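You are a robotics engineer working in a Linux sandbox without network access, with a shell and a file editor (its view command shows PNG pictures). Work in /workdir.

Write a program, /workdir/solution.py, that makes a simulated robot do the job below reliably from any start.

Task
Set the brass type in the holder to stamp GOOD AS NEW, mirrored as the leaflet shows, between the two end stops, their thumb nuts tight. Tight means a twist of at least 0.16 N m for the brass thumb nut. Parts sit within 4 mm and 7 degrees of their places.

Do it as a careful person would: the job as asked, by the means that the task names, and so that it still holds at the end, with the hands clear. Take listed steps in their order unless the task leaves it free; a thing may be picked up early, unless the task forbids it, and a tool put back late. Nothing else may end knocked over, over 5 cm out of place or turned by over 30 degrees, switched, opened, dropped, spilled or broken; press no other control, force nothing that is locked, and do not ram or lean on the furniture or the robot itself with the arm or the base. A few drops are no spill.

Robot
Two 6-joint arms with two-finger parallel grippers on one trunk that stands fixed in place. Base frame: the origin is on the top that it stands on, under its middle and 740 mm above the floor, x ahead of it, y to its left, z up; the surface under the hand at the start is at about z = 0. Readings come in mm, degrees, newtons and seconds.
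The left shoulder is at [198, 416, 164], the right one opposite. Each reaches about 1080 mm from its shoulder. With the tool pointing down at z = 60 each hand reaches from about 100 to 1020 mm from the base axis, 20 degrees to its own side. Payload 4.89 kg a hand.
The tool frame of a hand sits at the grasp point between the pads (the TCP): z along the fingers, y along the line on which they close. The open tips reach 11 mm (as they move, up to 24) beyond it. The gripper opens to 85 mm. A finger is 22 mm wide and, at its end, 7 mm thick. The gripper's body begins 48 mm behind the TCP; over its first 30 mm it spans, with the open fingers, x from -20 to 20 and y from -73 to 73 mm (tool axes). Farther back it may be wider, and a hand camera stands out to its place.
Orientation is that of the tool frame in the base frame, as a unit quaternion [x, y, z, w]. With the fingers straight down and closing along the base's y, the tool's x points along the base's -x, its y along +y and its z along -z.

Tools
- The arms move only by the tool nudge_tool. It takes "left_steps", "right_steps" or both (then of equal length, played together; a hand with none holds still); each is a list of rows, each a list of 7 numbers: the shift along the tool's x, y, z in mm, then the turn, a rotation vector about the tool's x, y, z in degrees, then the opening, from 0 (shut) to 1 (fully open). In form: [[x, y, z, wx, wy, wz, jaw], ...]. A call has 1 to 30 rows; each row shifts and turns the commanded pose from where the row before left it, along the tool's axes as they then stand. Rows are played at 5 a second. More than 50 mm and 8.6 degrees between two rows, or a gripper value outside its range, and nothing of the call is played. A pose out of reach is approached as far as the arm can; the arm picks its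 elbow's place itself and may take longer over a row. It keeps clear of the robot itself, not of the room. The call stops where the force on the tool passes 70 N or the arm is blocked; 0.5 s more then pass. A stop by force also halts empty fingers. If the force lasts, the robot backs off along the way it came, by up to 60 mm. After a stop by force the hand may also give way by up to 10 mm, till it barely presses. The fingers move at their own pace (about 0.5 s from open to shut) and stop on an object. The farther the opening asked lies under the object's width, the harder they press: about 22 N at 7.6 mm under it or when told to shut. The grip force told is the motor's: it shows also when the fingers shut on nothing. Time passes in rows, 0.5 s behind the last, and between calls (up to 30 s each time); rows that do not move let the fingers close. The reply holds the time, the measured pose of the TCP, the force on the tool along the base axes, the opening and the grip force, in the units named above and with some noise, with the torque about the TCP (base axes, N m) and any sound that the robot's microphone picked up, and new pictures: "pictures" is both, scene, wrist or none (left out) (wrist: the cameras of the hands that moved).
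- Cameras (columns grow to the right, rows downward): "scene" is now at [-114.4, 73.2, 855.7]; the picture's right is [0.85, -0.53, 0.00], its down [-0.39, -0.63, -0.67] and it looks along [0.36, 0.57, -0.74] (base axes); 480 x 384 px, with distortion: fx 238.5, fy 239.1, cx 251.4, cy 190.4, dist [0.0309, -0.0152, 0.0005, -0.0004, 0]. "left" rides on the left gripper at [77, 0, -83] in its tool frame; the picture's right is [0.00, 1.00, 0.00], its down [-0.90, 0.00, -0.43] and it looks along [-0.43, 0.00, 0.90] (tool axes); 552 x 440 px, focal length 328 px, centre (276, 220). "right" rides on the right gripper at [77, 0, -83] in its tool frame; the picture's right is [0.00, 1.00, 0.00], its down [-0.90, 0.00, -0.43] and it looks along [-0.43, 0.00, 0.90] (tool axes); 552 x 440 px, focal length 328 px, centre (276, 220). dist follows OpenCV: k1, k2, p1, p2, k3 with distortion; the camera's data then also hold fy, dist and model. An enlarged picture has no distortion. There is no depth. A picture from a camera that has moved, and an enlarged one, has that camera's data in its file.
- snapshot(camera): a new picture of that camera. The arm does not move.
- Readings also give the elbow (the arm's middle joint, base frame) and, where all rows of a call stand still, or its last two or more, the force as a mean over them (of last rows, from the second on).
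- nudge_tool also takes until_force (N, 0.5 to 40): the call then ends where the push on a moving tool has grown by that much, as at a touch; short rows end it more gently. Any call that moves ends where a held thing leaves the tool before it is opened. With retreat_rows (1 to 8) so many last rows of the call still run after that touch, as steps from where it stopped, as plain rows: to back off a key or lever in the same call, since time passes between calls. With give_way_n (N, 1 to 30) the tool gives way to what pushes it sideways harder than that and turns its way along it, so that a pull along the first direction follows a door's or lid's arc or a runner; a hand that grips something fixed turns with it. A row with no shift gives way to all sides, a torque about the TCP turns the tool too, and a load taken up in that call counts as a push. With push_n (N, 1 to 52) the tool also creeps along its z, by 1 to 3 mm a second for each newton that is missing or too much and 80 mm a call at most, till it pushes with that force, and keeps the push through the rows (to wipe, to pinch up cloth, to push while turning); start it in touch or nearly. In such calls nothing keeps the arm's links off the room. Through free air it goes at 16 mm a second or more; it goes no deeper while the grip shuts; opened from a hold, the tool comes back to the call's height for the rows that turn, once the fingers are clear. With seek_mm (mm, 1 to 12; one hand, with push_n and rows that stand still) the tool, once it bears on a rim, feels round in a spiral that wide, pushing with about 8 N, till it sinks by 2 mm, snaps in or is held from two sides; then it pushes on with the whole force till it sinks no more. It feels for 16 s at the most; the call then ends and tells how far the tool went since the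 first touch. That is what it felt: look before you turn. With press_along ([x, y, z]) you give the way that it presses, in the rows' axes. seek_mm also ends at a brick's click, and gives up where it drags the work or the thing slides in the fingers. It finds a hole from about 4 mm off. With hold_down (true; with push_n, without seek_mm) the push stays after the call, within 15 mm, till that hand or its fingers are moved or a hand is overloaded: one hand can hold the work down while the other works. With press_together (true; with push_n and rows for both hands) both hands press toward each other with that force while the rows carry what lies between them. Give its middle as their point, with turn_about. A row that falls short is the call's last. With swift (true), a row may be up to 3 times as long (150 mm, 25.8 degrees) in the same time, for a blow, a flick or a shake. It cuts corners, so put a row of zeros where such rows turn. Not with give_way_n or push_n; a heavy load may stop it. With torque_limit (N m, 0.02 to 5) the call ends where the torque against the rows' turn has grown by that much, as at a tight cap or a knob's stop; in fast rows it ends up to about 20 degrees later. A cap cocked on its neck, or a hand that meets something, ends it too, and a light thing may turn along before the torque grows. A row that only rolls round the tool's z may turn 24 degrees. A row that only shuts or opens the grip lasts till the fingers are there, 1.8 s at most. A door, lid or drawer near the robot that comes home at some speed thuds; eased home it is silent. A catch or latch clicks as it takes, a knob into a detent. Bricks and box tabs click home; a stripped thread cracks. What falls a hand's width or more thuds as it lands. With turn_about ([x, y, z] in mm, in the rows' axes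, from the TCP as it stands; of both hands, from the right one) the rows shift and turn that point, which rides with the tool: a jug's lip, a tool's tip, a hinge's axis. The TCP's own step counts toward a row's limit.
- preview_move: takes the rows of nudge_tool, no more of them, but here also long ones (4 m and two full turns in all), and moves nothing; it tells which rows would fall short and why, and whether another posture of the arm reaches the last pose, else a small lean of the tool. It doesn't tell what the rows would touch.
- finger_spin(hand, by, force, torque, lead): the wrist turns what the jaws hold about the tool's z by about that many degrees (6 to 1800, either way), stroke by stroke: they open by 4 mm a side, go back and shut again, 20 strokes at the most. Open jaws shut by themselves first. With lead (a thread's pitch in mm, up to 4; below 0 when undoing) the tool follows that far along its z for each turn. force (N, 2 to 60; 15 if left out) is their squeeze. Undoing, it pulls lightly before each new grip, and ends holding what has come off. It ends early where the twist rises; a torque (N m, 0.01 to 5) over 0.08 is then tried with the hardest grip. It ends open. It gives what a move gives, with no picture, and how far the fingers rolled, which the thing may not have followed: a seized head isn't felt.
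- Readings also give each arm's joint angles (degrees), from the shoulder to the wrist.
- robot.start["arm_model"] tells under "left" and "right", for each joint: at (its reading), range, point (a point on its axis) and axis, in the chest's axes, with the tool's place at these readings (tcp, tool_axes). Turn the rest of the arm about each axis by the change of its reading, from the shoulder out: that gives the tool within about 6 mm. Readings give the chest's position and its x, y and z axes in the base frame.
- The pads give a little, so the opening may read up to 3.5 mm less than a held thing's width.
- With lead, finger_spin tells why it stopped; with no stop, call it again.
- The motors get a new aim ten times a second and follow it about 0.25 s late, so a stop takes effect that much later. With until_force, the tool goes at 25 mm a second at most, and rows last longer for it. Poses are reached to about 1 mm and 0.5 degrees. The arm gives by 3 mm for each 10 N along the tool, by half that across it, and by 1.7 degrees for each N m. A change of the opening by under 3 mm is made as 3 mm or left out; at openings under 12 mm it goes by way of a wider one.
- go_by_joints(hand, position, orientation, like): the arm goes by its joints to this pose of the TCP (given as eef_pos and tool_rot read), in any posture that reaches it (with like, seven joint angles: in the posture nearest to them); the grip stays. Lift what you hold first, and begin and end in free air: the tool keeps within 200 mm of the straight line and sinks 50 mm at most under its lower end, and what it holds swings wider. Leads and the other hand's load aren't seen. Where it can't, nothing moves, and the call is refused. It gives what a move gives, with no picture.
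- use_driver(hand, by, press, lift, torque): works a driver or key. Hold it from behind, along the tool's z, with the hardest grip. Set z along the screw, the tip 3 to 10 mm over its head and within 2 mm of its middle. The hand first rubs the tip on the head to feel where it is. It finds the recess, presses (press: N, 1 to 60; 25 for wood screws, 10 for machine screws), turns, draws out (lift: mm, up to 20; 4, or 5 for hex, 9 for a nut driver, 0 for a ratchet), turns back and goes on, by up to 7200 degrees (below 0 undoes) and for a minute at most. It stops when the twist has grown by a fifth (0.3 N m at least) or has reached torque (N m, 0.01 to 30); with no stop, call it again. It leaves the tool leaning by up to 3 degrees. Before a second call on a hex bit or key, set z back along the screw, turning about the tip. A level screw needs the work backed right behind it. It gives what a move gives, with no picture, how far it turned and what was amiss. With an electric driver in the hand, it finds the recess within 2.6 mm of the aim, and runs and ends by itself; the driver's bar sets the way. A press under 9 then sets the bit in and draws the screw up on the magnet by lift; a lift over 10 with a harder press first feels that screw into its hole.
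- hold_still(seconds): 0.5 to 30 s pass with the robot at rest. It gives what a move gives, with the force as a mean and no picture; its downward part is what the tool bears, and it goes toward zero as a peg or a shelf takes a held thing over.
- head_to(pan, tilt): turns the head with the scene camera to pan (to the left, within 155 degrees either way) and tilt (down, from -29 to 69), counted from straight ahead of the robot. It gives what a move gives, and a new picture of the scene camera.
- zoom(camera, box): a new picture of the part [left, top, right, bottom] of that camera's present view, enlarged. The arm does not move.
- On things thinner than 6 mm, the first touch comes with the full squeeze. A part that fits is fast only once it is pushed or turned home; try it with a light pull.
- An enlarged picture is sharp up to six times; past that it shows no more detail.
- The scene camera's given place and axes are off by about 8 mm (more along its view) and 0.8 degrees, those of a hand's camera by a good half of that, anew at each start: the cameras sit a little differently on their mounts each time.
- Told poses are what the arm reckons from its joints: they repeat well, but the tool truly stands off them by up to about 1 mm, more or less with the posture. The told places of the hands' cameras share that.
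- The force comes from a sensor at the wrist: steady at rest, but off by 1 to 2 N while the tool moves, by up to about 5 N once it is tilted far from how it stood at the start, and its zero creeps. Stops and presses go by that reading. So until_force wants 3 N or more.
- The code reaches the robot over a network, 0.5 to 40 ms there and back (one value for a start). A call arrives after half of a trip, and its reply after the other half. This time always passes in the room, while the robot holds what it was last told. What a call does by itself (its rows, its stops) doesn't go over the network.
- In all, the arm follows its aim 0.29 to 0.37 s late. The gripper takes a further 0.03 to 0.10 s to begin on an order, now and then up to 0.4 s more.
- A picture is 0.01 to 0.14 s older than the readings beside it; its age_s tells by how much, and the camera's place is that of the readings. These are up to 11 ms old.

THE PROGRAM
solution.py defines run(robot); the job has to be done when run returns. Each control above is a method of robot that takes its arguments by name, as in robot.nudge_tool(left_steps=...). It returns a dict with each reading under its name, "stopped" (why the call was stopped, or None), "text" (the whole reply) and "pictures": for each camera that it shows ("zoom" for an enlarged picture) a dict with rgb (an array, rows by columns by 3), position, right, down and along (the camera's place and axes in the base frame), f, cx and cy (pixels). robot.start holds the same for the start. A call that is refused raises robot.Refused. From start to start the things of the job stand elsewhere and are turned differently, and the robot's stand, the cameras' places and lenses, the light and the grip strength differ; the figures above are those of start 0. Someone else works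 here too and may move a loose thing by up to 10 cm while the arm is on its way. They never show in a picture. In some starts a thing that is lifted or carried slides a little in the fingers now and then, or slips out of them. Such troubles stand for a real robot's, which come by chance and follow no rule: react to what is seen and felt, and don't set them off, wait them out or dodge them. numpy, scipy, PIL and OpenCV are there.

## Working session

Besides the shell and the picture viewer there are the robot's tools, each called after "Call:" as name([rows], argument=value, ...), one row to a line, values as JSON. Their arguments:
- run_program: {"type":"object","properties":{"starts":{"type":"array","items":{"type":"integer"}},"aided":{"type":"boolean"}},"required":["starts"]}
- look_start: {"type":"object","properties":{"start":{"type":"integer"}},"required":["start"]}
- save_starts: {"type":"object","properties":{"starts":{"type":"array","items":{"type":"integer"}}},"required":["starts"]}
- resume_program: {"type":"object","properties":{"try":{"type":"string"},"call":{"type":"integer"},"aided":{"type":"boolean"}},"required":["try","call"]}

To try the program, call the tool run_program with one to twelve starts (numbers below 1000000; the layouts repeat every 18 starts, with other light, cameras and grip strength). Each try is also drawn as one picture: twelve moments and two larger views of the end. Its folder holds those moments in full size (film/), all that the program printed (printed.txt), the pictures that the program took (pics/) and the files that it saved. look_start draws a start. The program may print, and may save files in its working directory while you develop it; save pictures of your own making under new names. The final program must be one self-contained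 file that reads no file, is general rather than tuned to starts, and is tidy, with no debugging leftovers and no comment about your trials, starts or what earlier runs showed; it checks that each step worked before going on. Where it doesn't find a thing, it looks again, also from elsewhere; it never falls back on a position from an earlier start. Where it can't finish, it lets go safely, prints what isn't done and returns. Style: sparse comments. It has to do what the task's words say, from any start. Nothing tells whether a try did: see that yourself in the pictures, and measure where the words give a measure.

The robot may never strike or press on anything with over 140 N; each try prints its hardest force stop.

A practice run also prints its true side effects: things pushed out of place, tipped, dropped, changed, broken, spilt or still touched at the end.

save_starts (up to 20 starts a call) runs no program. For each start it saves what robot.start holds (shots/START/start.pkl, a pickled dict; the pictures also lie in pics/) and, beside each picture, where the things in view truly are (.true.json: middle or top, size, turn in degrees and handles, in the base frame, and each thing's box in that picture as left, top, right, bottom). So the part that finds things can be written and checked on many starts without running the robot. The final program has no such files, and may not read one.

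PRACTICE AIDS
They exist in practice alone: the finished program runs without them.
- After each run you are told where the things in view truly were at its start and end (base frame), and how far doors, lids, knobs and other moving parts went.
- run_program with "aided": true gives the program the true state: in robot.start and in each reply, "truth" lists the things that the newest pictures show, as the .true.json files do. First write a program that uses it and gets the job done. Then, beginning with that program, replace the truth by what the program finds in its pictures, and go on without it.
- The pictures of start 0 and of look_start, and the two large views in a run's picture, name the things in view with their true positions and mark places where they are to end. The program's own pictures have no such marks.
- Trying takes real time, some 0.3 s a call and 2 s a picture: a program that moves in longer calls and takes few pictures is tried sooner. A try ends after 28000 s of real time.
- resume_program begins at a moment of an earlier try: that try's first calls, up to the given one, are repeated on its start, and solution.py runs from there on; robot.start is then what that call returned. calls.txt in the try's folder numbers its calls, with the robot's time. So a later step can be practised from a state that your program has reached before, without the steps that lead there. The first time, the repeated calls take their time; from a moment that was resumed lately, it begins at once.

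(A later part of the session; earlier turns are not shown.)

```bash
cd /workdir/dev; cat src/a_base.py src/b_view.py src/c_arm.py
```

```text
"""Sets mirrored brass type in the holder, between two end stops held by thumb nuts."""
import itertools
from functools import cached_property, lru_cache

import cv2
import numpy as np
from scipy import ndimage
from scipy.spatial.transform import Rotation

UP = np.array([0.0, 0.0, 1.0])


def vec(*values):
    return np.array(values, float)


def norm(v):
    return float(np.linalg.norm(v))


def wrap(angle, period=360):
    return (angle + period / 2) % period - period / 2


def turn(rotvec):
    return cv2.Rodrigues(np.radians(np.asarray(rotvec, float)))[0]


def rz(angle):
    return turn([0, 0, angle])


def heading(v):
    return float(np.degrees(np.arctan2(v[1], v[0])))


def angle_between(a, b):
    return float(np.degrees(np.arccos(np.clip(np.dot(a, b) / norm(a) / norm(b), -1, 1))))


class Pose:
    def __init__(self, p=(0, 0, 0), R=None):
        self.p = np.array(p, float)
        self.R = np.eye(3) if R is None else np.array(R, float)

    def __call__(self, points):
        return np.asarray(points, float) @ self.R.T + self.p

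    def __mul__(self, other):
        return Pose(self(other.p), self.R @ other.R)

    def inv(self):
        return Pose(-self.R.T @ self.p, self.R.T)

    def shifted(self, by):
        return Pose(self.p + by, self.R)

    def at_height(self, z):
        return Pose([self.p[0], self.p[1], z], self.R)

    @property
    def yaw(self):
        return heading(self.R[:, 1]) - 90


def tool_axes(yaw, tilt=0.0):
    """Fingers down, camera side towards yaw; a positive tilt lifts the camera side."""
    return rz(yaw) @ np.diag([1.0, -1.0, -1.0]) @ turn([0, tilt, 0])


def yaw_tilt(R):
    yaw = heading(R[:, 1]) + 90
    level = tool_axes(yaw).T @ R
    return yaw, float(np.degrees(np.arctan2(level[0, 2], level[2, 2])))


class Failed(Exception):
    """A step did not work."""


# ---------------------------------------------------------------- pictures

WIDTH, HEIGHT = 552, 440
MOUNT = Pose([77, 0, -83], turn([0, -25.47, 0]) @ rz(90))
MOUNT_SIGMA = vec(4, 4, 6, 0.4, 0.4, 0.4)


def small_move(x):
    return Pose(x[:3], turn(x[3:6]))


class View:
    """A picture of a hand camera, with the arm's correction for that camera's mount."""

    def __init__(self, picture, arm):
        self.arm, self.opening = arm, arm.width
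        self.raw = picture["rgb"]
        axes = np.column_stack([picture[k] for k in ("right", "down", "along")])
        self.tool = Pose(arm.pose.p, Rotation.from_matrix(axes @ MOUNT.R.T).as_matrix())
        self.told = self.tool * MOUNT
        self.f, self.blurs, self.held = picture["f"], {}, []
        self.centre = vec(picture["cx"], picture["cy"]) - 0.5

    def camera(self, error=None):
        return self.told * small_move(self.arm.mount_error if error is None else error)

    def project(self, points, error=None):
        q = self.camera(error).inv()(points)
        return self.centre + self.f * q[..., :2] / np.maximum(q[..., 2:], 1.0)

    def on_plane(self, uv, z):
        cam = self.camera()
        xy = (np.asarray(uv, float) - self.centre) / self.f
        rays = np.concatenate([xy, np.ones_like(xy[..., :1])], -1) @ cam.R.T
        return cam.p + rays * (z - cam.p[2]) / np.minimum(rays[..., 2:], -1e-3)

    def scale(self, point):
        return self.f / max(self.camera().inv()(point)[2], 1.0)

    def inside(self, points, error=None, margin=5):
        uv = self.project(points, error)
        return (uv >= margin).all(-1) & (uv < vec(WIDTH, HEIGHT) - margin).all(-1)

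    def shows(self, points):
        return self.inside(points) & (sample(self.gripper, self.project(points)) < 0.5)

    def blurred(self, channel, sigma):
        if (channel, sigma) not in self.blurs:
            self.blurs[channel, sigma] = cv2.GaussianBlur(getattr(self, channel), (0, 0), sigma)
        return self.blurs[channel, sigma]

    def rectify(self, image, pose, half, step):
        """The image laid on the x-y plane of pose; rows run along x, columns along y."""
        n = np.round(np.broadcast_to(half, 2) / step).astype(int)
        cam = self.camera().inv() * pose
        K = np.array([[self.f, 0, self.centre[0]], [0, self.f, self.centre[1]], [0, 0, 1]])
        H = K @ np.column_stack([cam.R[:, 1] * step, cam.R[:, 0] * step, cam([*(-n * step), 0])])
        return cv2.warpPerspective(image, H, (2 * n[1] + 1, 2 * n[0] + 1),
                                   flags=cv2.INTER_LINEAR | cv2.WARP_INVERSE_MAP)

    @property
    def rgb(self):
        return cv2.GaussianBlur(self.raw.astype(np.float32), (0, 0), 0.7) * self.arm.white

    @cached_property
    def light(self):
        return np.log(self.rgb.mean(2) + 12)

    @cached_property
    def green(self):
        return self.rgb[..., 1].copy()

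    @cached_property
    def red(self):
        r, g, b = cv2.split(self.rgb)
        return (r - np.maximum(g, b)) / (r + 25)

    @cached_property
    def yellow(self):
        r, g, b = cv2.split(self.rgb)
        return (np.minimum(r, 1.45 * g) - b) / (r + 15)

    @cached_property
    def gripper(self):
        mask = np.zeros((HEIGHT, WIDTH), np.uint8)
        for box in finger_boxes(self.opening) + self.held:
            cv2.fillConvexPoly(mask, outline(self.project(self.tool(box.corners(1.0)))), 1)
        return mask


def outline(uv):
    return cv2.convexHull(np.round(np.clip(uv, -9000, 9000)).astype(np.int32))


def sample(image, uv):
    uv = np.asarray(uv, float)
    flat = uv.reshape(-1, 2)
    values = ndimage.map_coordinates(image, [flat[:, 1], flat[:, 0]], np.float32, order=1, mode="nearest")
    return values.reshape(uv.shape[:-1])


def blobs(mask, least):
    count, labels, stats, _ = cv2.connectedComponentsWithStats(mask.astype(np.uint8))
    for i in range(1, count):
        if stats[i, cv2.CC_STAT_AREA] >= least:
            x, y, w, h = stats[i, :4]
            yield np.argwhere(labels[y:y + h, x:x + w] == i)[:, ::-1] + vec(x, y)


class Box:
    def __init__(self, pose, size):
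        self.pose, self.half = pose, np.array(size, float) / 2

    @classmethod
    def between(cls, low, high, frame=Pose()):
        low, high = np.array(low, float), np.array(high, float)
        return cls(frame * Pose((low + high) / 2), abs(high - low))

    def corners(self, grow=0.0):
        return self.pose(np.array(list(itertools.product((-1, 1), repeat=3))) * (self.half + grow))

    def distance(self, points):
        d = abs(self.pose.inv()(points)) - self.half
        return np.linalg.norm(np.maximum(d, 0), axis=-1) + np.minimum(d.max(-1), 0)

    def hides(self, points, eye):
        inv = self.pose.inv()
        start = inv(points)
        ray = inv(eye) - start
        ray = np.where(abs(ray) < 1e-9, 1e-9, ray)
        a, b = (-self.half - start) / ray, (self.half - start) / ray
        return np.maximum(np.minimum(a, b).max(-1), 0) < np.minimum(np.maximum(a, b).min(-1), 1)

    def skin(self, step):
        grid = [np.linspace(-h, h, int(2 * h / step) + 2) for h in self.half]
        points = np.stack(np.meshgrid(*grid), -1).reshape(-1, 3)
        return self.pose(points[(abs(points) >= self.half - 1e-6).any(1)])


def tip_reach(opening):
    """How far the finger tips stand beyond the TCP."""
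    return float(np.sqrt(57.15 ** 2 - (opening / 2 - 5) ** 2) - 32.6)


def finger_boxes(opening):
    y, z = opening / 2, tip_reach(opening)
    boxes = []
    for s in (-1, 1):
        boxes += [Box.between([-11, s * y, z - 38], [11, s * (y + 7), z]),
                  Box.between([-8, s * (y + 7), z - 38], [8, s * (y + 13), z - 8]),
                  Box.between([-18, s * y, z - 66], [18, s * (y + 30), z - 40])]
    return boxes


def gripper_boxes(opening):
    side = max(45, opening / 2 + 31)
    return finger_boxes(opening) + [Box.between([-20, -side, -78], [20, side, -48]),
                                    Box.between([-42, -45, -190], [42, 45, -78]),
                                    Box.between([40, -22, -125], [100, 22, -72])]


class Edges:
    """Points on a model's edges. Seen from outside, the channel is higher on the left where sign is 1."""

    def __init__(self):
        self.points, self.tangents = np.zeros((0, 3)), np.zeros((0, 3))
        self.signs, self.channels = np.zeros(0), np.zeros(0, "U8")

    def add(self, points, tangents, channel, sign):
        self.points = np.vstack([self.points, points])
        self.tangents = np.vstack([self.tangents, np.broadcast_to(tangents, points.shape)])
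        self.signs = np.append(self.signs, [sign] * len(points))
        self.channels = np.append(self.channels, [channel] * len(points))
        return self

    def line(self, a, b, count, channel="light", sign=0, trim=1.0):
        a, b = np.array(a, float), np.array(b, float)
        along = (b - a) / norm(b - a)
        return self.add(np.linspace(a + trim * along, b - trim * along, count), along, channel, sign)

    def circle(self, centre, radius, count, channel="light", sign=0):
        a = np.arange(count) * 2 * np.pi / count
        ring = np.column_stack([np.cos(a), np.sin(a), 0 * a])
        return self.add(np.array(centre) + radius * ring, np.cross(UP, ring), channel, sign)

    def where(self, keep):
        out = Edges()
        for name, value in vars(self).items():
            setattr(out, name, value[keep])
        return out


def find_edges(view, edges, pose, error, reach):
    """The image edge nearest to each model point: which were found, where, and their normals."""
    points = pose(edges.points)
    uv = view.project(points, error)
    along = view.project(pose(edges.points + 0.1 * edges.tangents), error) - uv
    along /= np.linalg.norm(along, axis=1, keepdims=True) + 1e-9
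    normal = np.column_stack([along[:, 1], -along[:, 0]])
    scale = view.scale(points.mean(0))
    span = int(max(reach * scale, 2) * 2) + 3
    s = np.arange(-span, span + 1) / 2
    across = uv[:, None, None] + s[:, None, None] * normal[:, None, None] + vec(-2, 0, 2)[:, None] * along[:, None, None]
    profile = sample(view.light, across).mean(2)
    linear = np.exp(profile)
    for channel in set(edges.channels) - {"light"}:
        rows = edges.channels == channel
        profile[rows] = sample(getattr(view, channel), across[rows]).mean(2)
        linear[rows] *= profile[rows]
    slope, steep = profile[:, 4:] - profile[:, :-4], linear[:, 4:] - linear[:, :-4]
    rows, last = np.arange(len(uv)), slope.shape[1] - 1
    best = (np.where(edges.signs[:, None] == 0, abs(slope), slope * edges.signs[:, None])
            * (1 - 0.5 * (s[2:-2] / s[-1]) ** 2)).argmax(1)
    signs = np.where(edges.signs == 0, np.sign(slope[rows, best]), edges.signs)
    found = (slope[rows, best] * signs > 0.04) & (best > 0) & (best < last) & view.inside(points, error)
    for _ in range(5):
        best = np.clip(best, 1, last - 1)
        a, b, c = (steep[rows, best + k] * signs for k in (-1, 0, 1))
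        offset = s[best + 2] + 0.25 * np.clip((a - c) / np.minimum(a - 2 * b + c, -1e-6), -2, 2)
        best = best + np.argmax([b, a, c], 0).choose([0, -1, 1])
    return found, uv + offset[:, None] * normal, normal, scale


def fit_edges(sights, x0, sigma, reaches):
    """Fits x so that the edges lie on those in the pictures. A sight is (view, edges, place), where
    place(x) gives the model's pose and the mount's error. Returns x and the share of edges that match."""
    x0, sigma = np.array(x0, float), np.array(sigma, float)
    x = x0.copy()
    sights = [s for s in sights if len(s[1].points)]
    if not sights:
        return x, 0.0
    for reach in reaches:
        hits = [find_edges(view, edges, *place(x), reach) for view, edges, place in sights]

        def misses(x):
            out = []
            for (view, edges, place), (found, uv, normal, scale) in zip(sights, hits):
                pose, error = place(x)
                miss = (view.project(pose(edges.points[found]), error) - uv[found]) * normal[found]
                out.append(miss.sum(1) / scale)
            return np.concatenate(out)

        r = misses(x)
        J = np.column_stack([(misses(x + 0.01 * e) - r) / 0.01 for e in np.eye(len(x))])
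        step = np.zeros(len(x))
        for width in (reach, reach / 2, reach / 3, reach / 4, reach / 4):
            w = 1 / (1 + ((r + J @ step) / width) ** 2) ** 2 / 0.3 ** 2
            step = -np.linalg.solve((J.T * w) @ J + np.diag(sigma ** -2), (J.T * w) @ r + (x - x0) * sigma ** -2)
        x += step
    near = max(0.35, 1.0 / hits[0][3])
    return x, float((abs(misses(x)) < near).sum() / sum(len(s[1].points) for s in sights))


# ---------------------------------------------------------------- arms

CARRY_Z, HIGH_Z = 105, 370
FOCAL = 327.5


class Arm:
    def __init__(self, robot, side):
        self.robot, self.side = robot, side
        self.outward = 1 if side == "left" else -1
        model = robot.start["arm_model"][side]
        chest = Pose(robot.start["chest position"], np.array(robot.start["chest axes"]).T)
        used = [i for i, (low, high) in enumerate(model["range"]) if high > low]
        self.used = used
        self.q_model = np.array(model["at"])[used]
        self.limits = np.array(model["range"])[used]
        self.axes = np.array(model["axis"])[used] @ chest.R.T
        self.pivots = chest(model["point"])[used]
        self.base = self.pivots[0, :2]
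        self.read(robot.start)
        self.tool_model = self.pose
        self.jaw = min(self.width / 85, 1.0)
        self.mount_error = np.zeros(6)
        self.white = np.ones(3, np.float32)
        self.calibrated = self.parked = False

    def read(self, reply):
        side = self.side
        self.pose = Pose(reply[side + "_eef_pos"], Rotation.from_quat(reply[side + "_tool_rot"]).as_matrix())
        self.force = np.array(reply[side + "_contact_force"], float)
        self.torque = np.array(reply[side + "_ft_torque"], float)
        self.width = float(reply[side + "_grip_width"])
        self.q = np.array(reply[side + "_joint angles"], float)[self.used]
        self.reply = reply
        return reply

    @property
    def flipped(self):
        return bool(self.q[4] < 0)

    def forward(self, q):
        pose, axes, pivots = Pose(), [], []
        for axis, pivot, angle in zip(self.axes, self.pivots, q - self.q_model):
            axes.append(pose.R @ axis)
            pivots.append(pose(pivot))
            R = turn(axis * angle)
            pose = pose * Pose(pivot - R @ pivot, R)
        return pose * self.tool_model, np.array(axes), np.array(pivots)

    def bearing(self, p):
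        """The direction of the arm's plane when the upright tool is over p."""
        d = p[:2] - self.base
        return heading(d) + self.outward * np.degrees(np.arcsin(min(134 / norm(d), 0.95)))

    def joints(self, goal, flipped=False):
        """The joint angles for goal, or None when it is out of the arm's range."""
        q = vec(-self.outward * self.bearing(goal.p), 10, 110, -60 if flipped else 120, -90 if flipped else 90, 0)
        q[5] = wrap(self.outward * (yaw_tilt(goal.R)[0] - 180) + q[0] + 180 * flipped)
        for _ in range(25):
            pose, axes, pivots = self.forward(q)
            miss = np.r_[goal.p - pose.p, 200 * cv2.Rodrigues(goal.R @ pose.R.T)[0].ravel()]
            if norm(miss) < 0.5:
                q[5] = wrap(q[5])
                inside = (q > self.limits[:, 0] + 3).all() and (q < self.limits[:, 1] - 3).all()
                return q if inside and q[2] > 14 and (q[4] < 0) == flipped else None
            J = np.vstack([np.cross(axes, pose.p - pivots).T, 200 * axes.T])
            step = np.degrees(np.linalg.solve(J.T @ J + 25 * np.eye(6), J.T @ miss))
            q = q + step * min(1, 25 / abs(step).max())
        return None

    def rows(self, poses, jaw, start=None):
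        last, rows = start or self.pose, []
        for pose in poses:
            step = last.inv() * pose
            rows.append([*step.p.tolist(), *np.degrees(cv2.Rodrigues(step.R)[0].ravel()).tolist(), float(jaw)])
            last = pose
        return rows

    def play(self, poses, settle=2, **options):
        """Moves through the poses, one to a row. Returns why it stopped, or None."""
        poses = list(poses) + [poses[-1]] * settle
        while poses:
            rows = self.rows(divided(self.pose, poses[0], 49, 8.5)[:-1] + poses, self.jaw)
            poses = poses[30 - (len(rows) - len(poses)):]
            stopped = self.read(self.robot.nudge_tool(**{self.side + "_steps": rows[:30]}, **options))["stopped"]
            if stopped:
                return stopped
        return None

    def move(self, goal, step=40, settle=2, **options):
        return self.play(divided(self.pose, goal, step, 8), settle, **options)

    def set_opening(self, opening):
        self.jaw = float(np.clip(opening / 85, 0, 1))
        self.play([self.pose], settle=3)

    def rest(self, seconds=0.5):
        self.read(self.robot.hold_still(seconds=seconds))

    def route(self, start, goal, roll, detour=0):
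        """Poses from start to goal that keep round the bases and the mast and unwind the wrist."""
        a, b = start.p, goal.p
        s = np.linspace(0, 1, 60)[:, None]
        for bulge in range(0, 200, 20):
            line = a + (b - a) * s + np.sin(np.pi * s) * vec(bulge + detour, 0, 0)
            if all(np.linalg.norm(line[:, :2] - c, axis=1).min() > min(r, norm(a[:2] - c), norm(b[:2] - c)) - 1
                   for c, r in ((self.base, 260), (vec(0, 0), 210), (self.base * [1, -1], 220))):
                break
        (yaw0, tilt0), (yaw1, tilt1) = yaw_tilt(start.R), yaw_tilt(goal.R)
        twist = wrap(yaw1 - self.bearing(b) - yaw0 + self.bearing(a))
        twist += 360 * round((self.outward * roll - twist) / 360)
        poses = [Pose(p, tool_axes(yaw0 - self.bearing(a) + self.bearing(p) + twist * k, tilt0 + (tilt1 - tilt0) * k))
                 for p, k in zip(line, s[:, 0])]
        return thinned(poses)

    def path(self, goal, level=CARRY_Z, detour=0, start=None):
        """Up to the level, across and down to goal. None when goal is out of range."""
        q0 = self.q if start is None else self.joints(start, self.flipped)
        q1 = self.joints(goal, self.flipped)
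        if q0 is None or q1 is None:
            return None
        start = start or self.pose
        a, b = start.at_height(max(start.p[2], level)), goal.at_height(max(goal.p[2], level))
        poses = divided(start, a, 40, 8) if a.p[2] > start.p[2] + 1 else []
        poses += self.route(a, b, q1[5] - q0[5], detour)
        return poses + (divided(b, goal, 40, 8) if b.p[2] > goal.p[2] + 1 else [])

    def allows(self, poses, opening=None):
        """Asks the robot whether it can go through these poses."""
        keep = np.unique(np.linspace(0, len(poses) - 1, 30).round().astype(int))
        rows = self.rows([poses[i] for i in keep], self.jaw if opening is None else opening / 85)
        try:
            return "fall short" not in self.robot.preview_move(**{self.side + "_steps": rows})["text"]
        except self.robot.Refused:
            return False

    def find_path(self, goal, then=(), level=CARRY_Z):
        for detour in (0, 70):
            poses = self.path(goal, level, detour)
            if poses is None or self.allows(poses + list(then)):
                return poses
        return None

    def travel(self, goal, level=CARRY_Z):
        poses = self.find_path(goal, level=level)
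        if poses is None:
            raise Failed(f"the {self.side} arm finds no way to {goal.p.round()}")
        self.follow(poses)

    def follow(self, poses):
        stopped = self.play(poses)
        if not stopped and 1.5 < norm(self.pose.p - poses[-1].p) < 25:
            stopped = self.move(poses[-1])
        if stopped or norm(self.pose.p - poses[-1].p) > 4:
            raise Failed(f"the {self.side} arm fell short of {poses[-1].p.round()}: {stopped}")

    def rise(self, z):
        if self.pose.p[2] < z - 1:
            self.move(self.pose.at_height(z))

    def swing(self):
        """An arc round the left base, from the bench to behind the robot."""
        return [Pose([*(self.base + (rz(a) @ [450, 0, 0])[:2]), 400], tool_axes(a + 160)) for a in range(45, 151, 5)]

    def park(self):
        self.set_wrist(False)
        self.rise(HIGH_Z)
        if self.side == "left":
            self.travel(self.swing()[0], HIGH_Z)
            self.follow(self.swing()[1:])
        else:
            self.travel(Pose([420, -330, 400], tool_axes(180)), HIGH_Z)
        self.parked = True

    def unpark(self):
        if self.parked and self.side == "left":
            self.follow(self.swing()[-2::-1])
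        self.parked = False

    def set_wrist(self, flipped):
        """The flipped wrist lets the left hand work close to its own base."""
        if flipped == self.flipped:
            return
        there = Pose([*(self.base + [270, 180]), 130], tool_axes(180 + self.bearing(vec(*self.base, 0) + [270, 180, 0]) + 90))
        self.travel(there)
        like = np.insert(self.joints(there, flipped), 2, 0)
        self.read(self.robot.go_by_joints(hand=self.side, position=there.p.tolist(), like=like.tolist(),
                                          orientation=Rotation.from_matrix(there.R).as_quat().tolist()))
        if flipped != self.flipped:
            raise Failed("the wrist did not turn over")

    def snap(self):
        return View(self.read(self.robot.snapshot(camera=self.side))["pictures"][self.side], self)

    def zoom(self, uv, times):
        half = vec(WIDTH, HEIGHT) / times / 2
        centre = np.clip(uv, half, vec(WIDTH, HEIGHT) - half)
        box = [int(round(v)) for v in (*(centre - half), *(centre + half))]
        return View(self.read(self.robot.zoom(camera=self.side, box=box))["pictures"]["zoom"], self)

    def zoom_on(self, point, span):
        """An enlarged picture about span millimetres high, round the point."""
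        q = (self.pose * MOUNT * small_move(self.mount_error)).inv()(point)
        uv = vec(WIDTH, HEIGHT) / 2 + FOCAL * q[:2] / max(q[2], 1)
        return self.zoom(uv, float(np.clip(HEIGHT * q[2] / FOCAL / span, 1.02, 5)))


def divided(start, goal, step, turn_step):
    rotvec = np.degrees(cv2.Rodrigues(start.R.T @ goal.R)[0].ravel())
    n = int(max(1, np.ceil(norm(goal.p - start.p) / step), np.ceil(norm(rotvec) / turn_step)))
    return [Pose(start.p + (goal.p - start.p) * k / n, start.R @ turn(rotvec * k / n)) for k in range(1, n + 1)]


def thinned(poses):
    """As few of the poses as the limits of a row allow."""
    kept = [poses[0]]
    for pose, following in zip(poses[1:], poses[2:]):
        step = kept[-1].inv() * following
        if norm(step.p) > 47 or np.degrees(norm(cv2.Rodrigues(step.R)[0])) > 8.3:
            kept += divided(kept[-1], pose, 47, 8.3)
    return kept[1:] + divided(kept[-1], poses[-1], 47, 8.3)


def looking_at(point, yaw, distance, tilt=0.0, slant=15.0):
    """The tool's pose that has the point at that distance from the camera, slant degrees off the tool's z."""
    ray = vec(-np.sin(np.radians(slant)), 0, np.cos(np.radians(slant)))
    R = tool_axes(yaw, tilt)
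    return Pose(point - R @ (MOUNT.p + distance * ray), R)
```

```bash
cd /workdir/dev; cat src/d_holder.py src/e_calib.py src/f_parts.py
```

```text
# ---------------------------------------------------------------- the holder
# Its frame stands on the bench: x across the channel, away from the red strip; y along it, to the left.

FLOOR_Z, LOW_RAIL_Z, HIGH_RAIL_Z, STUD_Z, STRIP_Z = 22.0, 26.0, 32.0, 43.0, 8.45
STUD_Y, LINE_END, HOLDER_END = 133.3, 95.3, 151.4


def strip_edges():
    corners = [[-33.1, -100, STRIP_Z], [-23, -100, STRIP_Z], [-23, 100, STRIP_Z], [-33.1, 100, STRIP_Z]]
    edges = Edges()
    for i, count in enumerate((8, 30, 8, 30)):
        edges.line(corners[i], corners[(i + 1) % 4], count, "red", 1)
    return edges


def holder_edges():
    edges = strip_edges()
    for s in (-1, 1):
        edges.circle([0, s * STUD_Y, STUD_Z], 2.05, 20, sign=-1)
        for x in (12.45, 20.1):
            edges.line([s * x, -LINE_END, HIGH_RAIL_Z], [s * x, LINE_END, HIGH_RAIL_Z], 30)
        for t in (-1, 1):
            edges.circle([s * 28, t * 135, 10.8], 3, 12, sign=1)
            for x in (12.45, 20.1):
                edges.line([s * x, t * (LINE_END + 4), LOW_RAIL_Z], [s * x, t * HOLDER_END, LOW_RAIL_Z], 10)
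            for y, z in ((LINE_END, HIGH_RAIL_Z), (HOLDER_END, LOW_RAIL_Z)):
                edges.line([s * 12.45, t * y, z], [s * 20.1, t * y, z], 4)
    return edges


def holder_boxes(holder):
    boxes = [Box.between([-36, -HOLDER_END, 0], [36, HOLDER_END, 8], holder),
             Box.between([-20, -HOLDER_END, 0], [20, HOLDER_END, FLOOR_Z], holder)]
    for s in (-1, 1):
        boxes += [Box.between([s * 12.5, -HOLDER_END, 0], [s * 20, HOLDER_END, LOW_RAIL_Z - 0.1], holder),
                  Box.between([s * 12.5, -LINE_END, 0], [s * 20, LINE_END, HIGH_RAIL_Z - 0.1], holder),
                  Box.between([-3, s * STUD_Y - 3, 0], [3, s * STUD_Y + 3, STUD_Z - 0.1], holder)]
    return boxes


@lru_cache(None)
def holder_skin():
    return np.vstack([box.skin(3) for box in holder_boxes(Pose())])


def in_sight(view, edges, pose, boxes=()):
    points, eye = pose(edges.points), view.camera().p
    seen = view.shows(points)
    nearer = points + 0.4 * (eye - points) / np.linalg.norm(eye - points, axis=1, keepdims=True)
    for box in boxes:
        seen &= ~box.hides(nearer, eye)
    return edges.where(seen)


def adjusted(pose, x):
    """The pose shifted by x[:3] along its own axes and turned by x[3] about its z."""
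    return pose * Pose(x[:3], rz(x[3]))


def spot_holder(view):
    """The holder's pose from its red strip, or None."""
    found = []
    for uv in itertools.chain(*(blobs(view.red > level, 120) for level in (0.2, 0.32))):
        points = view.on_plane(uv, STRIP_Z)[:, :2]
        centre = points.mean(0)
        along = np.linalg.svd(points - centre, full_matrices=False)[2][0]
        length, width = (points - centre) @ along, (points - centre) @ vec(along[1], -along[0])
        if not (180 < np.ptp(length) < 235 and 5 < np.ptp(width) < 30):
            continue
        centre += along * (length.max() + length.min()) / 2
        for side, shift in itertools.product((0, 180), (24, 28, 32)):
            pose = Pose([*centre, 0], rz(heading(along) - 90 + side)) * Pose([shift, 0, 0])
            for edges, reaches in ((strip_edges(), (8, 5, 3)), (holder_edges(), (1.5, 1.2))):
                sight = (view, in_sight(view, edges, pose, holder_boxes(pose)), lambda x: (adjusted(pose, x), None))
                x, share = fit_edges([sight], np.zeros(4), [9, 9, 6, 3], reaches)
                pose = adjusted(pose, x)
            if len(sight[1].points) > 150:
                found.append((share, pose))
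    share, pose = max(found, key=lambda f: f[0], default=(0, None))
    return pose if share > 0.45 else None


# ---------------------------------------------------------------- camera calibration


def pad_edges(opening):
    y, tip = opening / 2 + 0.07, tip_reach(opening) + (0.55 if opening > 60 else 0)
    top = tip - 37.4
    edges = Edges()
    for s in (-1, 1):
        edges.line([11, s * (y + 6.6), top], [11, s * (y + 6.6), tip - 3], 14)
        edges.line([11, s * (y + 1.55), top], [11, s * (y + 1.55), tip - 3], 14, sign=-s)
        edges.line([11, s * (y + 1.55), top], [11, s * (y + 6.6), top], 6, sign=s, trim=0.7)
        edges.line([-11, s * y, top], [-11, s * y, tip - 4], 14, sign=s)
        edges.line([-7, s * y, tip], [7, s * y, tip], 8, sign=s)
        edges.line([10, s * (y + 0.5), tip - 2], [10, s * (y + 6.6), tip - 2], 6, sign=s)
        edges.line([-11, s * y, top], [-11, s * (y + 2), top], 3, sign=-s, trim=0.5)
    return edges


def edge_score(view, edges, pose, shifts, blur):
    """How well the edges lie on those in the picture, for each shift of the pose."""
    points = pose(edges.points)
    along = view.project(pose(edges.points + 0.1 * edges.tangents)) - view.project(points)
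    along /= np.linalg.norm(along, axis=1, keepdims=True) + 1e-9
    width = max(blur * view.scale(points.mean(0)), 1.0)
    across = width * np.column_stack([along[:, 1], -along[:, 0]])
    uv = view.project(points + shifts[:, None])
    score = np.zeros(len(shifts))
    for channel in set(edges.channels):
        rows = edges.channels == channel
        image = view.blurred(channel, round(width / 2, 1))
        slope = sample(image, uv[:, rows] + across[rows]) - sample(image, uv[:, rows] - across[rows])
        score += np.tanh(np.where(edges.signs[rows] == 0, abs(slope), slope * edges.signs[rows]) / 0.25).sum(1)
    return score / max(len(points), 1)


def grid(*axes):
    return np.stack(np.meshgrid(*axes, indexing="ij"), -1).reshape(-1, len(axes))


def balance_white(view):
    """Gains that make the bench's top a mid grey."""
    pixels = cv2.blur(view.raw.astype(np.float32), (5, 5))[:280:4, ::4].reshape(-1, 3) + 1
    pixels = pixels[pixels.min(1) > np.percentile(pixels.min(1), 50)]
    view.arm.white = (170 / np.median(pixels, 0)).astype(np.float32)


def calibrate(arm):
    """Finds how the camera sits on its mount from the edges of the finger pads, against several backgrounds."""
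    start, best = arm.pose, (0.0, None)
    arm.set_opening(85)
    balance_white(arm.snap())
    for yaw in (0, 60, -60, 120, -120):
        pose = Pose(start.p, rz(yaw) @ start.R)
        if arm.find_path(pose):
            arm.jaw = 1.0
            arm.travel(pose)
            views = [arm.zoom([u, 345], 2.2) for u in (120, WIDTH - 120)]
            arm.set_opening(30)
            error, share = fit_mount(views + [arm.zoom([WIDTH / 2, 330], 1.8)])
            best = max(best, (share, error), key=lambda fit: fit[0])
            if share > 0.93:
                break
    if best[0] < 0.55:
        raise Failed(f"the {arm.side} camera does not show the fingers clearly")
    arm.mount_error, arm.calibrated = best[1], True


def fit_mount(views):
    near = views[-1]
    shifts = grid(np.arange(-14, 14.1, 1.4), np.arange(-14, 14.1, 1.4), np.arange(-24, 24.1, 3))
    score = edge_score(near, pad_edges(near.opening), near.tool, -shifts @ near.told.R.T, 1.2)
    first = np.r_[shifts[score.argmax()], 0, 0, 0]
    sights = [(v, pad_edges(v.opening).where(v.inside(v.tool(pad_edges(v.opening).points), first)),
               lambda x, v=v: (v.tool, x)) for v in views]
    x, _ = fit_edges(sights[-1:], first, MOUNT_SIGMA, (1.5, 1.2, 1))
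    return fit_edges(sights, np.r_[x[:3], 0, 0, 0], MOUNT_SIGMA, (1.5, 1.2, 1, 0.7, 0.5, 0.4))


# ---------------------------------------------------------------- parts
# A part's frame sits at its middle and is parallel to the holder's once the part is set.

LETTERS = dict(G=19, O=20, D=18, A=17, S=14, N=16, E=15, W=24, I=12, L=13, M=22)
SIZES = {kind: vec(21, width, 23) for kind, width in LETTERS.items()}
SIZES.update(space=vec(21, 12, 19), stop=vec(21, 50, 11), nut=vec(23.3, 23.3, 11))
RELIEF, HOLE_Y, BOARD_Z = 2.5, -13.0, 8.0

# Outlines of the mirrored glyphs, in tenths of a millimetre.
GLYPHS = {
    "G": "-64,-55 -52,-66 -37,-74 -8,-80 28,-76 56,-62 70,-46 81,-16 82,22 72,60 36,61 36,51 56,49 66,31 70,7 "
         "68,-8 62,-22 52,-31 38,-38 24,-42 -8,-43 -36,-39 -58,-27 -68,-13 -71,12 -65,31 -21,31 -16,12 -8,12 -8,80 "
         "-16,80 -20,66 -72,65 -81,28 -82,-8 -78,-32",
    "O": "-62,-62 -51,-72 -33,-81 -13,-85 16,-85 35,-81 50,-74 65,-62 79,-35 82,-21 82,16 78,35 64,62 53,71 29,82 "
         "7,85 -16,84 -37,79 -57,67 -67,56 -78,33 -82,-1 -78,-34 -72,-48 / -71,-3 -68,17 -58,31 -40,40 -16,44 "
         "22,44 48,38 63,27 71,6 70,-12 66,-23 59,-31 45,-40 20,-45 -18,-45 -45,-39 -55,-34 -64,-25",
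    "D": "-82,-74 -73,-75 -69,-56 39,-55 70,-56 75,-75 82,-75 82,13 77,36 66,53 44,68 11,75 -27,73 -40,69 -59,59 "
         "-73,42 -81,21 / -69,7 -61,24 -41,35 -2,39 27,37 48,30 62,18 69,3 70,-20 -67,-21",
    "A": "-82,-69 -74,-70 -70,-60 82,-14 82,14 -69,60 -74,70 -82,70 -82,14 -74,12 -70,27 -28,16 -28,-31 -29,-36 "
         "-68,-47 -71,-46 -74,-32 -82,-31 / -15,-28 -14,11 57,-10 -14,-31",
    "S": "-76,-54 -31,-54 -32,-45 -55,-41 -60,-38 -67,-25 -71,-12 -71,5 -66,18 -59,26 -46,30 -34,28 -25,21 -4,-29 "
         "8,-44 27,-53 41,-54 59,-51 73,-39 81,-20 83,11 78,44 39,43 40,35 63,28 70,11 71,-4 67,-18 60,-26 45,-29 "
         "37,-25 31,-18 12,28 -4,47 -18,54 -35,55 -53,52 -62,47 -74,35 -82,15 -83,-16",
    "N": "-82,-65 -74,-64 -70,-49 -22,-48 68,-49 72,-50 74,-64 82,-65 82,-22 -21,38 70,38 74,22 82,22 82,65 74,64 "
         "72,52 68,49 -82,49 -82,40 49,-37 -70,-38 -74,-22 -82,-22",
    "E": "-82,-60 -74,-59 -70,-43 67,-42 72,-44 74,-59 82,-60 82,52 41,51 42,44 68,39 70,-10 68,-12 8,-11 8,22 "
         "26,26 26,34 -24,34 -24,26 -5,22 -6,-12 -68,-12 -68,44 -66,47 -38,52 -36,60 -82,59",
    "W": "-82,-46 70,-92 74,-104 82,-105 82,-42 74,-42 72,-57 68,-58 -24,-28 68,6 68,19 -24,52 69,77 72,76 74,61 "
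         "82,59 82,105 74,105 72,94 -82,51 -82,39 16,3 -80,-32",
    "I": "-83,-34 -74,-34 -70,-16 62,-16 70,-16 74,-34 82,-35 83,34 74,34 70,16 -33,16 -70,16 -74,34 -82,35",
    "L": "-83,-49 -75,-50 -71,-37 -67,-36 66,-36 71,-37 73,-48 83,-49 83,6 74,5 69,-11 -68,-11 -70,-10 -70,20 "
         "-68,36 -34,43 -33,50 -82,47",
    "M": "-82,-95 -73,-94 -69,-77 70,-77 74,-95 83,-94 82,-40 -25,-1 82,39 83,95 74,95 70,77 -69,77 -73,94 -82,94 "
         "-82,27 -73,27 -69,45 55,44 -82,-8 -81,-14 54,-64 -67,-65 -71,-64 -74,-47 -81,-46",
}


def strokes(kind):
    return [np.array([pair.split(",") for pair in loop.split()], float) / 10 for loop in GLYPHS[kind].split("/")]


@lru_cache(None)
def glyph_image(kind, step):
    """The glyph's share of each cell, and which cells lie on the face."""
    n, fine = int(17 / step), 8
    size = (2 * n + 1) * fine
    ink, face = np.zeros((2, size, size), np.uint8)

    def cells(xy):
        return np.round(np.array(xy)[:, ::-1] * fine / step + (size - 1) / 2).astype(np.int32)

    cv2.fillPoly(ink, [cells(loop) for loop in strokes(kind)], 255)
    cv2.fillPoly(face, [cells(vec([-1, -1], [1, -1], [1, 1], [-1, 1]) * (SIZES[kind][:2] / 2 - 0.5))], 255)
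    ink, face = (cv2.resize(a, (2 * n + 1,) * 2, interpolation=cv2.INTER_AREA) / np.float32(255) for a in (ink, face))
    return cv2.GaussianBlur(ink, (0, 0), 0.6), face


@lru_cache(None)
def block_edges(kind, sides):
    """The edges seen from the given side (-1, 0 or 1) along each of the part's axes."""
    high = SIZES[kind] / 2
    low, top = -high, high[2]
    high = high - UP * RELIEF * (kind in LETTERS)
    edges = Edges()
    for i, j in itertools.permutations(range(3), 2):
        k = 3 - i - j
        for s in (-1, 1) if sides[i] else ():
            inner, inked = sides[j] == s, kind in LETTERS and sides[2] == 1
            if inner and i < j:
                continue
            a, b = low.copy(), high.copy()
            a[i] = b[i] = (high if sides[i] > 0 else low)[i]
            a[j] = b[j] = (high if s > 0 else low)[j]
            left = int(np.cross(np.eye(3)[i] * sides[i], np.eye(3)[k])[j] * -s)
            count = int((b[k] - a[k]) / 2.2)
            if (inked and i == 2) or (kind == "stop" and not inner):
                edges.line(a, b, count, "light", -left, 1.5)
            else:
                edges.line(a, b, count // 2 + 1, "light", 0, 2)
                if not inner:
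                    edges.line(a, b, count, "yellow", left, 1.5)
    if kind == "stop" and sides[2]:
        edges.circle([0, HOLE_Y, top * sides[2]], 3.6, 28)
    if kind in LETTERS and sides[2] == 1:
        for loop in strokes(kind):
            for a, b in zip(loop, np.roll(loop, -1, 0)):
                if norm(b - a) > 1.5:
                    edges.line([*a, top], [*b, top], int(norm(b - a) / 2) + 1, "light", 1, 0.7)
    return edges


def nut_edges(eye):
    radius, top = SIZES["nut"][0] / 2, SIZES["nut"][2] / 2 * np.sign(eye[2])
    sign = int(np.sign(top))
    near = Edges().circle([0, 0, top], radius, 48, "yellow", sign)
    far = Edges().circle([0, 0, -top], radius, 48, "yellow", sign)
    edges = Edges().circle([0, 0, top], radius, 24).circle([0, 0, top], 3.0, 16)
    for ring, way in ((near, -1), (far, 1)):
        ring = ring.where(way * (ring.points[:, :2] @ eye[:2] - radius ** 2) > 0)
        edges.add(ring.points, ring.tangents, "yellow", sign)
    return edges


class Part:
    def __init__(self, kind, pose, score=0.0):
        self.kind, self.pose, self.score = kind, pose, score
        self.size = SIZES[kind]
        self.eyes = []

    def moved(self, pose):
        return Part(self.kind, pose, self.score)

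    @property
    def box(self):
        return Box(self.pose, self.size)

    @property
    def height(self):
        return float(abs(self.pose.R[2]) @ self.size)

    @property
    def ground(self):
        """The height of what it rests on."""
        z = self.pose.p[2] - self.height / 2
        return min((0.0, BOARD_Z, FLOOR_Z, HIGH_RAIL_Z), key=lambda level: abs(level - z))

    def twins(self):
        """The poses in which it looks just the same."""
        turns = {"space": [[0, 0, 180], [0, 180, 0], [180, 0, 0]], "O": [[0, 0, 180]], "stop": [[0, 180, 0]]}
        if self.kind == "nut":
            return [self.pose * Pose(R=turn([flip, 0, 0]) @ rz(a)) for flip in (0, 180) for a in range(0, 360, 30)]
        return [self.pose] + [self.pose * Pose(R=turn(t)) for t in turns.get(self.kind, [])]

    @property
    def upright(self):
        return any(pose.R[2, 2] > 0.97 for pose in self.twins())

    def hull(self):
        """Its corners, in its own frame."""
        if self.kind == "nut":
            return np.vstack([Edges().circle([0, 0, s * self.size[2] / 2], self.size[0] / 2, 16).points for s in (-1, 1)])
        return np.minimum(Box(Pose(), self.size).corners(), self.size / 2 - UP * RELIEF * (self.kind in LETTERS))

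    def edges(self, view, boxes=()):
        eye = self.pose.inv()(view.camera().p)
        if self.kind == "nut":
            edges = nut_edges(eye)
        else:
            edges = block_edges(self.kind, tuple(int(s) for s in np.sign(eye) * (abs(eye) > self.size / 2 + 0.03 * norm(eye))))
        return in_sight(view, edges, self.pose, boxes)

    def likeness(self, view):
        """From 0 to 1: whether its faces have the right colours in the picture."""
        eye = view.camera().p
        points = Box(self.pose, self.size - 3 - UP * RELIEF * (self.kind in LETTERS) * 2).skin(2.5)
        if self.kind == "nut":
            points = points[np.linalg.norm(self.pose.inv()(points)[:, :2], axis=1) < 9.5]
        points = points[view.shows(points)]
        if len(points) < 20:
            return 0.0
        local = self.pose.inv()(eye)
        if self.kind in LETTERS and local[2] > 0.25 * norm(local):
            ink, face = glyph_image(self.kind, 0.5)
            seen = view.rectify(view.light, self.pose * Pose(UP * (self.size[2] / 2 - 0.6)), 17, 0.5)[face > 0.9]
            return float(np.clip(np.corrcoef(seen + 1e-4 * ink[face > 0.9], ink[face > 0.9])[0, 1] / 0.92, 0, 1.1) ** 2)
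        yellow, light = (sample(channel, view.project(points)) for channel in (view.yellow, view.light))
        if self.kind == "stop":
            return float(((yellow < 0.25) & (light < 4.75)).mean())
        return float(np.clip((yellow - 0.35) / 0.2, 0, 1).mean() ** 0.5)

    def slid(self, view, reach, boxes=()):
        """The part, shifted over the level to where its edges match best."""
        steps = np.arange(-reach, reach + 0.1)
        shifts = grid(steps, steps, [0])
        return self.moved(self.pose.shifted(shifts[edge_score(view, self.edges(view, boxes), self.pose, shifts, 0.8).argmax()]))

    def fitted(self, view, sigma=(4, 4, 1, 0, 0, 8), reaches=(2, 1.5, 1, 0.7, 0.5), frame=None, boxes=()):
        """The part, shifted and turned along the frame's axes to lie on its edges in the picture."""
        about = Pose(self.pose.p, frame)
        local = about.inv() * self.pose
        sight = (view, self.edges(view, boxes), lambda x: (about * small_move(x) * local, None))
        x, share = fit_edges([sight], np.zeros(6), np.maximum(sigma, 1e-3), reaches)
        part = self.moved(about * small_move(x) * local)
        part.score = share * part.likeness(view) * min(len(sight[1].points) / 50, 1)
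        return part


def attitudes(kind):
    """The ways in which the part can lie, upright first."""
    turns = {"nut": [[0, 90, 0]], "stop": [[0, 90, 0]], "space": [[0, 90, 0], [90, 0, 0]]}
    return [np.eye(3)] + [turn(t) for t in turns.get(kind, [[0, 90, 0], [0, -90, 0], [90, 0, 0], [-90, 0, 0], [180, 0, 0]])]


def grounds_under(view, uv, holder):
    """The heights on which a thing in that place of the picture may rest: bench, wooden board or holder."""
    x, y, _ = holder.inv()(view.on_plane(uv, 35))
    if abs(x) < 40 and abs(y) < HOLDER_END + 5:
        return [8.0, FLOOR_Z, HIGH_RAIL_Z] if abs(x) > 14 else [FLOOR_Z, HIGH_RAIL_Z]
    ring = Edges().circle(view.on_plane(uv, 14), 23, 48).points
    ring = view.project(ring[view.shows(ring)])
    yellow = sample(view.yellow, ring)[sample(view.light, ring) > 4.3]
    wood, grey = ((yellow > 0.25) & (yellow < 0.6)).sum(), (yellow < 0.25).sum()
    return [0.0] * bool(3 * grey >= wood) + [BOARD_Z] * bool(3 * wood >= grey)


@lru_cache(None)
def glyph_bank():
    names, inks, faces = [], [], []
    for kind, yaw in itertools.product(LETTERS, range(0, 360, 6)):
        ink, face = (cv2.warpAffine(a, cv2.getRotationMatrix2D((17, 17), yaw, 1), (35, 35)).ravel()
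                     for a in glyph_image(kind, 1.0))
        ink = ink - face @ ink / face.sum()
        names.append((kind, yaw))
        inks.append(face * ink / np.sqrt(face @ ink ** 2))
        faces.append(face)
    return names, np.array(inks), np.array(faces)


def glyph_spots(view):
    """Places in the picture with thin bright yellowish strokes on a dark ground."""
    scale = view.scale(view.on_plane([WIDTH / 2, HEIGHT / 2], 27))
    shrink = min(2.0 / scale, 1.0)
    light, yellow = (cv2.resize(a, None, fx=shrink, fy=shrink, interpolation=cv2.INTER_AREA) for a in (view.light, view.yellow))
    k = scale * shrink
    ground = cv2.morphologyEx(light, cv2.MORPH_OPEN, np.ones((int(3.2 * k) * 2 + 1,) * 2))
    ink = cv2.GaussianBlur(((light - ground > 0.45) & (ground < 4.7) & (yellow > 0.2)).astype(np.float32), (0, 0), 6 * k)
    peaks = (ink > 0.1) & (ink == cv2.dilate(ink, np.ones((int(6 * k) * 2 + 1,) * 2)))
    spots = np.argwhere(peaks)[:, ::-1] / shrink
    return spots[sample(view.gripper, spots) < 0.5]


def read_letter(view, uv, ground):
    """The upright letter at that place of the picture, or None."""
    top = view.on_plane(uv, ground + 23)
    patch = view.rectify(view.blurred("green", round(0.3 * view.scale(top), 1) + 0.1), Pose(top), 23, 1.0)
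    windows = np.lib.stride_tricks.sliding_window_view(patch - patch.mean(), (35, 35)).reshape(-1, 35 * 35).T
    names, inks, faces = glyph_bank()
    spread = faces @ windows ** 2 - (faces @ windows) ** 2 / faces.sum(1, keepdims=True)
    match = inks @ windows / np.sqrt(np.maximum(spread, 0) + 1e3)
    tried = []
    for i in np.argsort(-match.max(1))[:40]:
        kind, yaw = names[i]
        fresh = all(p.kind != kind or abs(wrap(p.pose.yaw - yaw)) > 30 for p in tried)
        if fresh and match[i].max() > max(0.6, match.max() - 0.12) and len(tried) < 4:
            shift = np.array(divmod(match[i].argmax(), 13)) - 6
            tried.append(Part(kind, Pose(top + [*shift, -11.5], rz(yaw))).fitted(view, reaches=(1.2, 1, 0.7, 0.5)))
    return max(tried, key=lambda p: p.likeness(view) + 0.3 * p.score, default=None)


def match_outline(view, uv, ground, kinds):
    """Parts of these kinds, lying so that their outline is like that of the patch of pixels."""
    eye = view.camera().p
    ways = Edges().circle([0, 0, 0], 1, 24).points[:, :2]
    extent = (view.on_plane(outline(uv)[:, 0], ground)[:, :2] @ ways.T).max(0)
    spins = np.array([rz(yaw) for yaw in range(0, 360, 6)])
    guesses = []
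    for kind in kinds:
        for R in attitudes(kind)[kind in LETTERS:]:
            part = Part(kind, Pose(R=R))
            centre = view.on_plane(uv.mean(0), ground + part.height / 2)
            rays = centre + part.pose(part.hull()) @ spins.transpose(0, 2, 1) - eye
            miss = extent - ((eye + rays * (ground - eye[2]) / rays[..., 2:])[..., :2] @ ways.T).max(1)
            shifts = miss @ ways / 12
            miss -= shifts @ ways.T
            cost = miss.std(1) + 0.5 * abs(miss.mean(1))
            lowest = np.flatnonzero((cost <= np.roll(cost, 1)) & (cost < np.roll(cost, -1)))
            lowest = lowest[np.argsort(cost[lowest])][:4 if kind in LETTERS else 2] if kind != "nut" else [cost.argmin()]
            guesses += [(cost[i], part.moved(Pose(centre + [*shifts[i], 0], spins[i] @ R))) for i in lowest]
    least = min(cost for cost, _ in guesses)
    return [part for cost, part in guesses if cost < min(least + 0.6, 2.5)]


def patches(view):
    """Patches of pixels that may be brass parts or end stops, with the kinds they may be."""
    area = view.scale(view.on_plane([WIDTH / 2, HEIGHT / 2], 10)) ** 2
    free = view.gripper == 0
    masks = [(view.yellow > level, ["space", "nut"]) for level in (0.3, 0.56)]
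    masks += [((view.light < level) & (view.yellow < 0.3), ["stop"]) for level in (4.2, 4.6)]
    for mask, kinds in masks:
        for uv in blobs(cv2.morphologyEx((mask & free).astype(np.uint8), cv2.MORPH_OPEN, np.ones((3, 3))), 100 * area):
            if len(uv) < 2500 * area:
                yield uv, kinds


def find_parts(view, holder, expected=(), tumbled=()):
    """The loose parts that the picture shows. Letters that may have fallen over are named in tumbled."""
    found = [read_letter(view, uv, z) for uv in glyph_spots(view) for z in grounds_under(view, uv, holder)]
    found = [p for p in found if p and p.score > 0.4]
    shapes = [outline(view.project(p.box.corners(2))) for p in found]
    for uv, kinds in patches(view):
        if all(cv2.pointPolygonTest(shape, uv.mean(0), False) < 0 for shape in shapes):
            kinds = kinds + list(tumbled) * ("nut" in kinds)
            for z in grounds_under(view, uv.mean(0), holder):
                found += [p.fitted(view) for p in match_outline(view, uv, z, kinds)]
    found += [p.fitted(view) for p in expected if view.inside(p.pose.p)]
    parts = []
    for part in sorted(found, key=lambda p: -p.score):
        if part.score > 0.4 and all(norm(part.pose.p[:2] - p.pose.p[:2]) > 11 for p in parts):
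            parts.append(part)
    return parts
```

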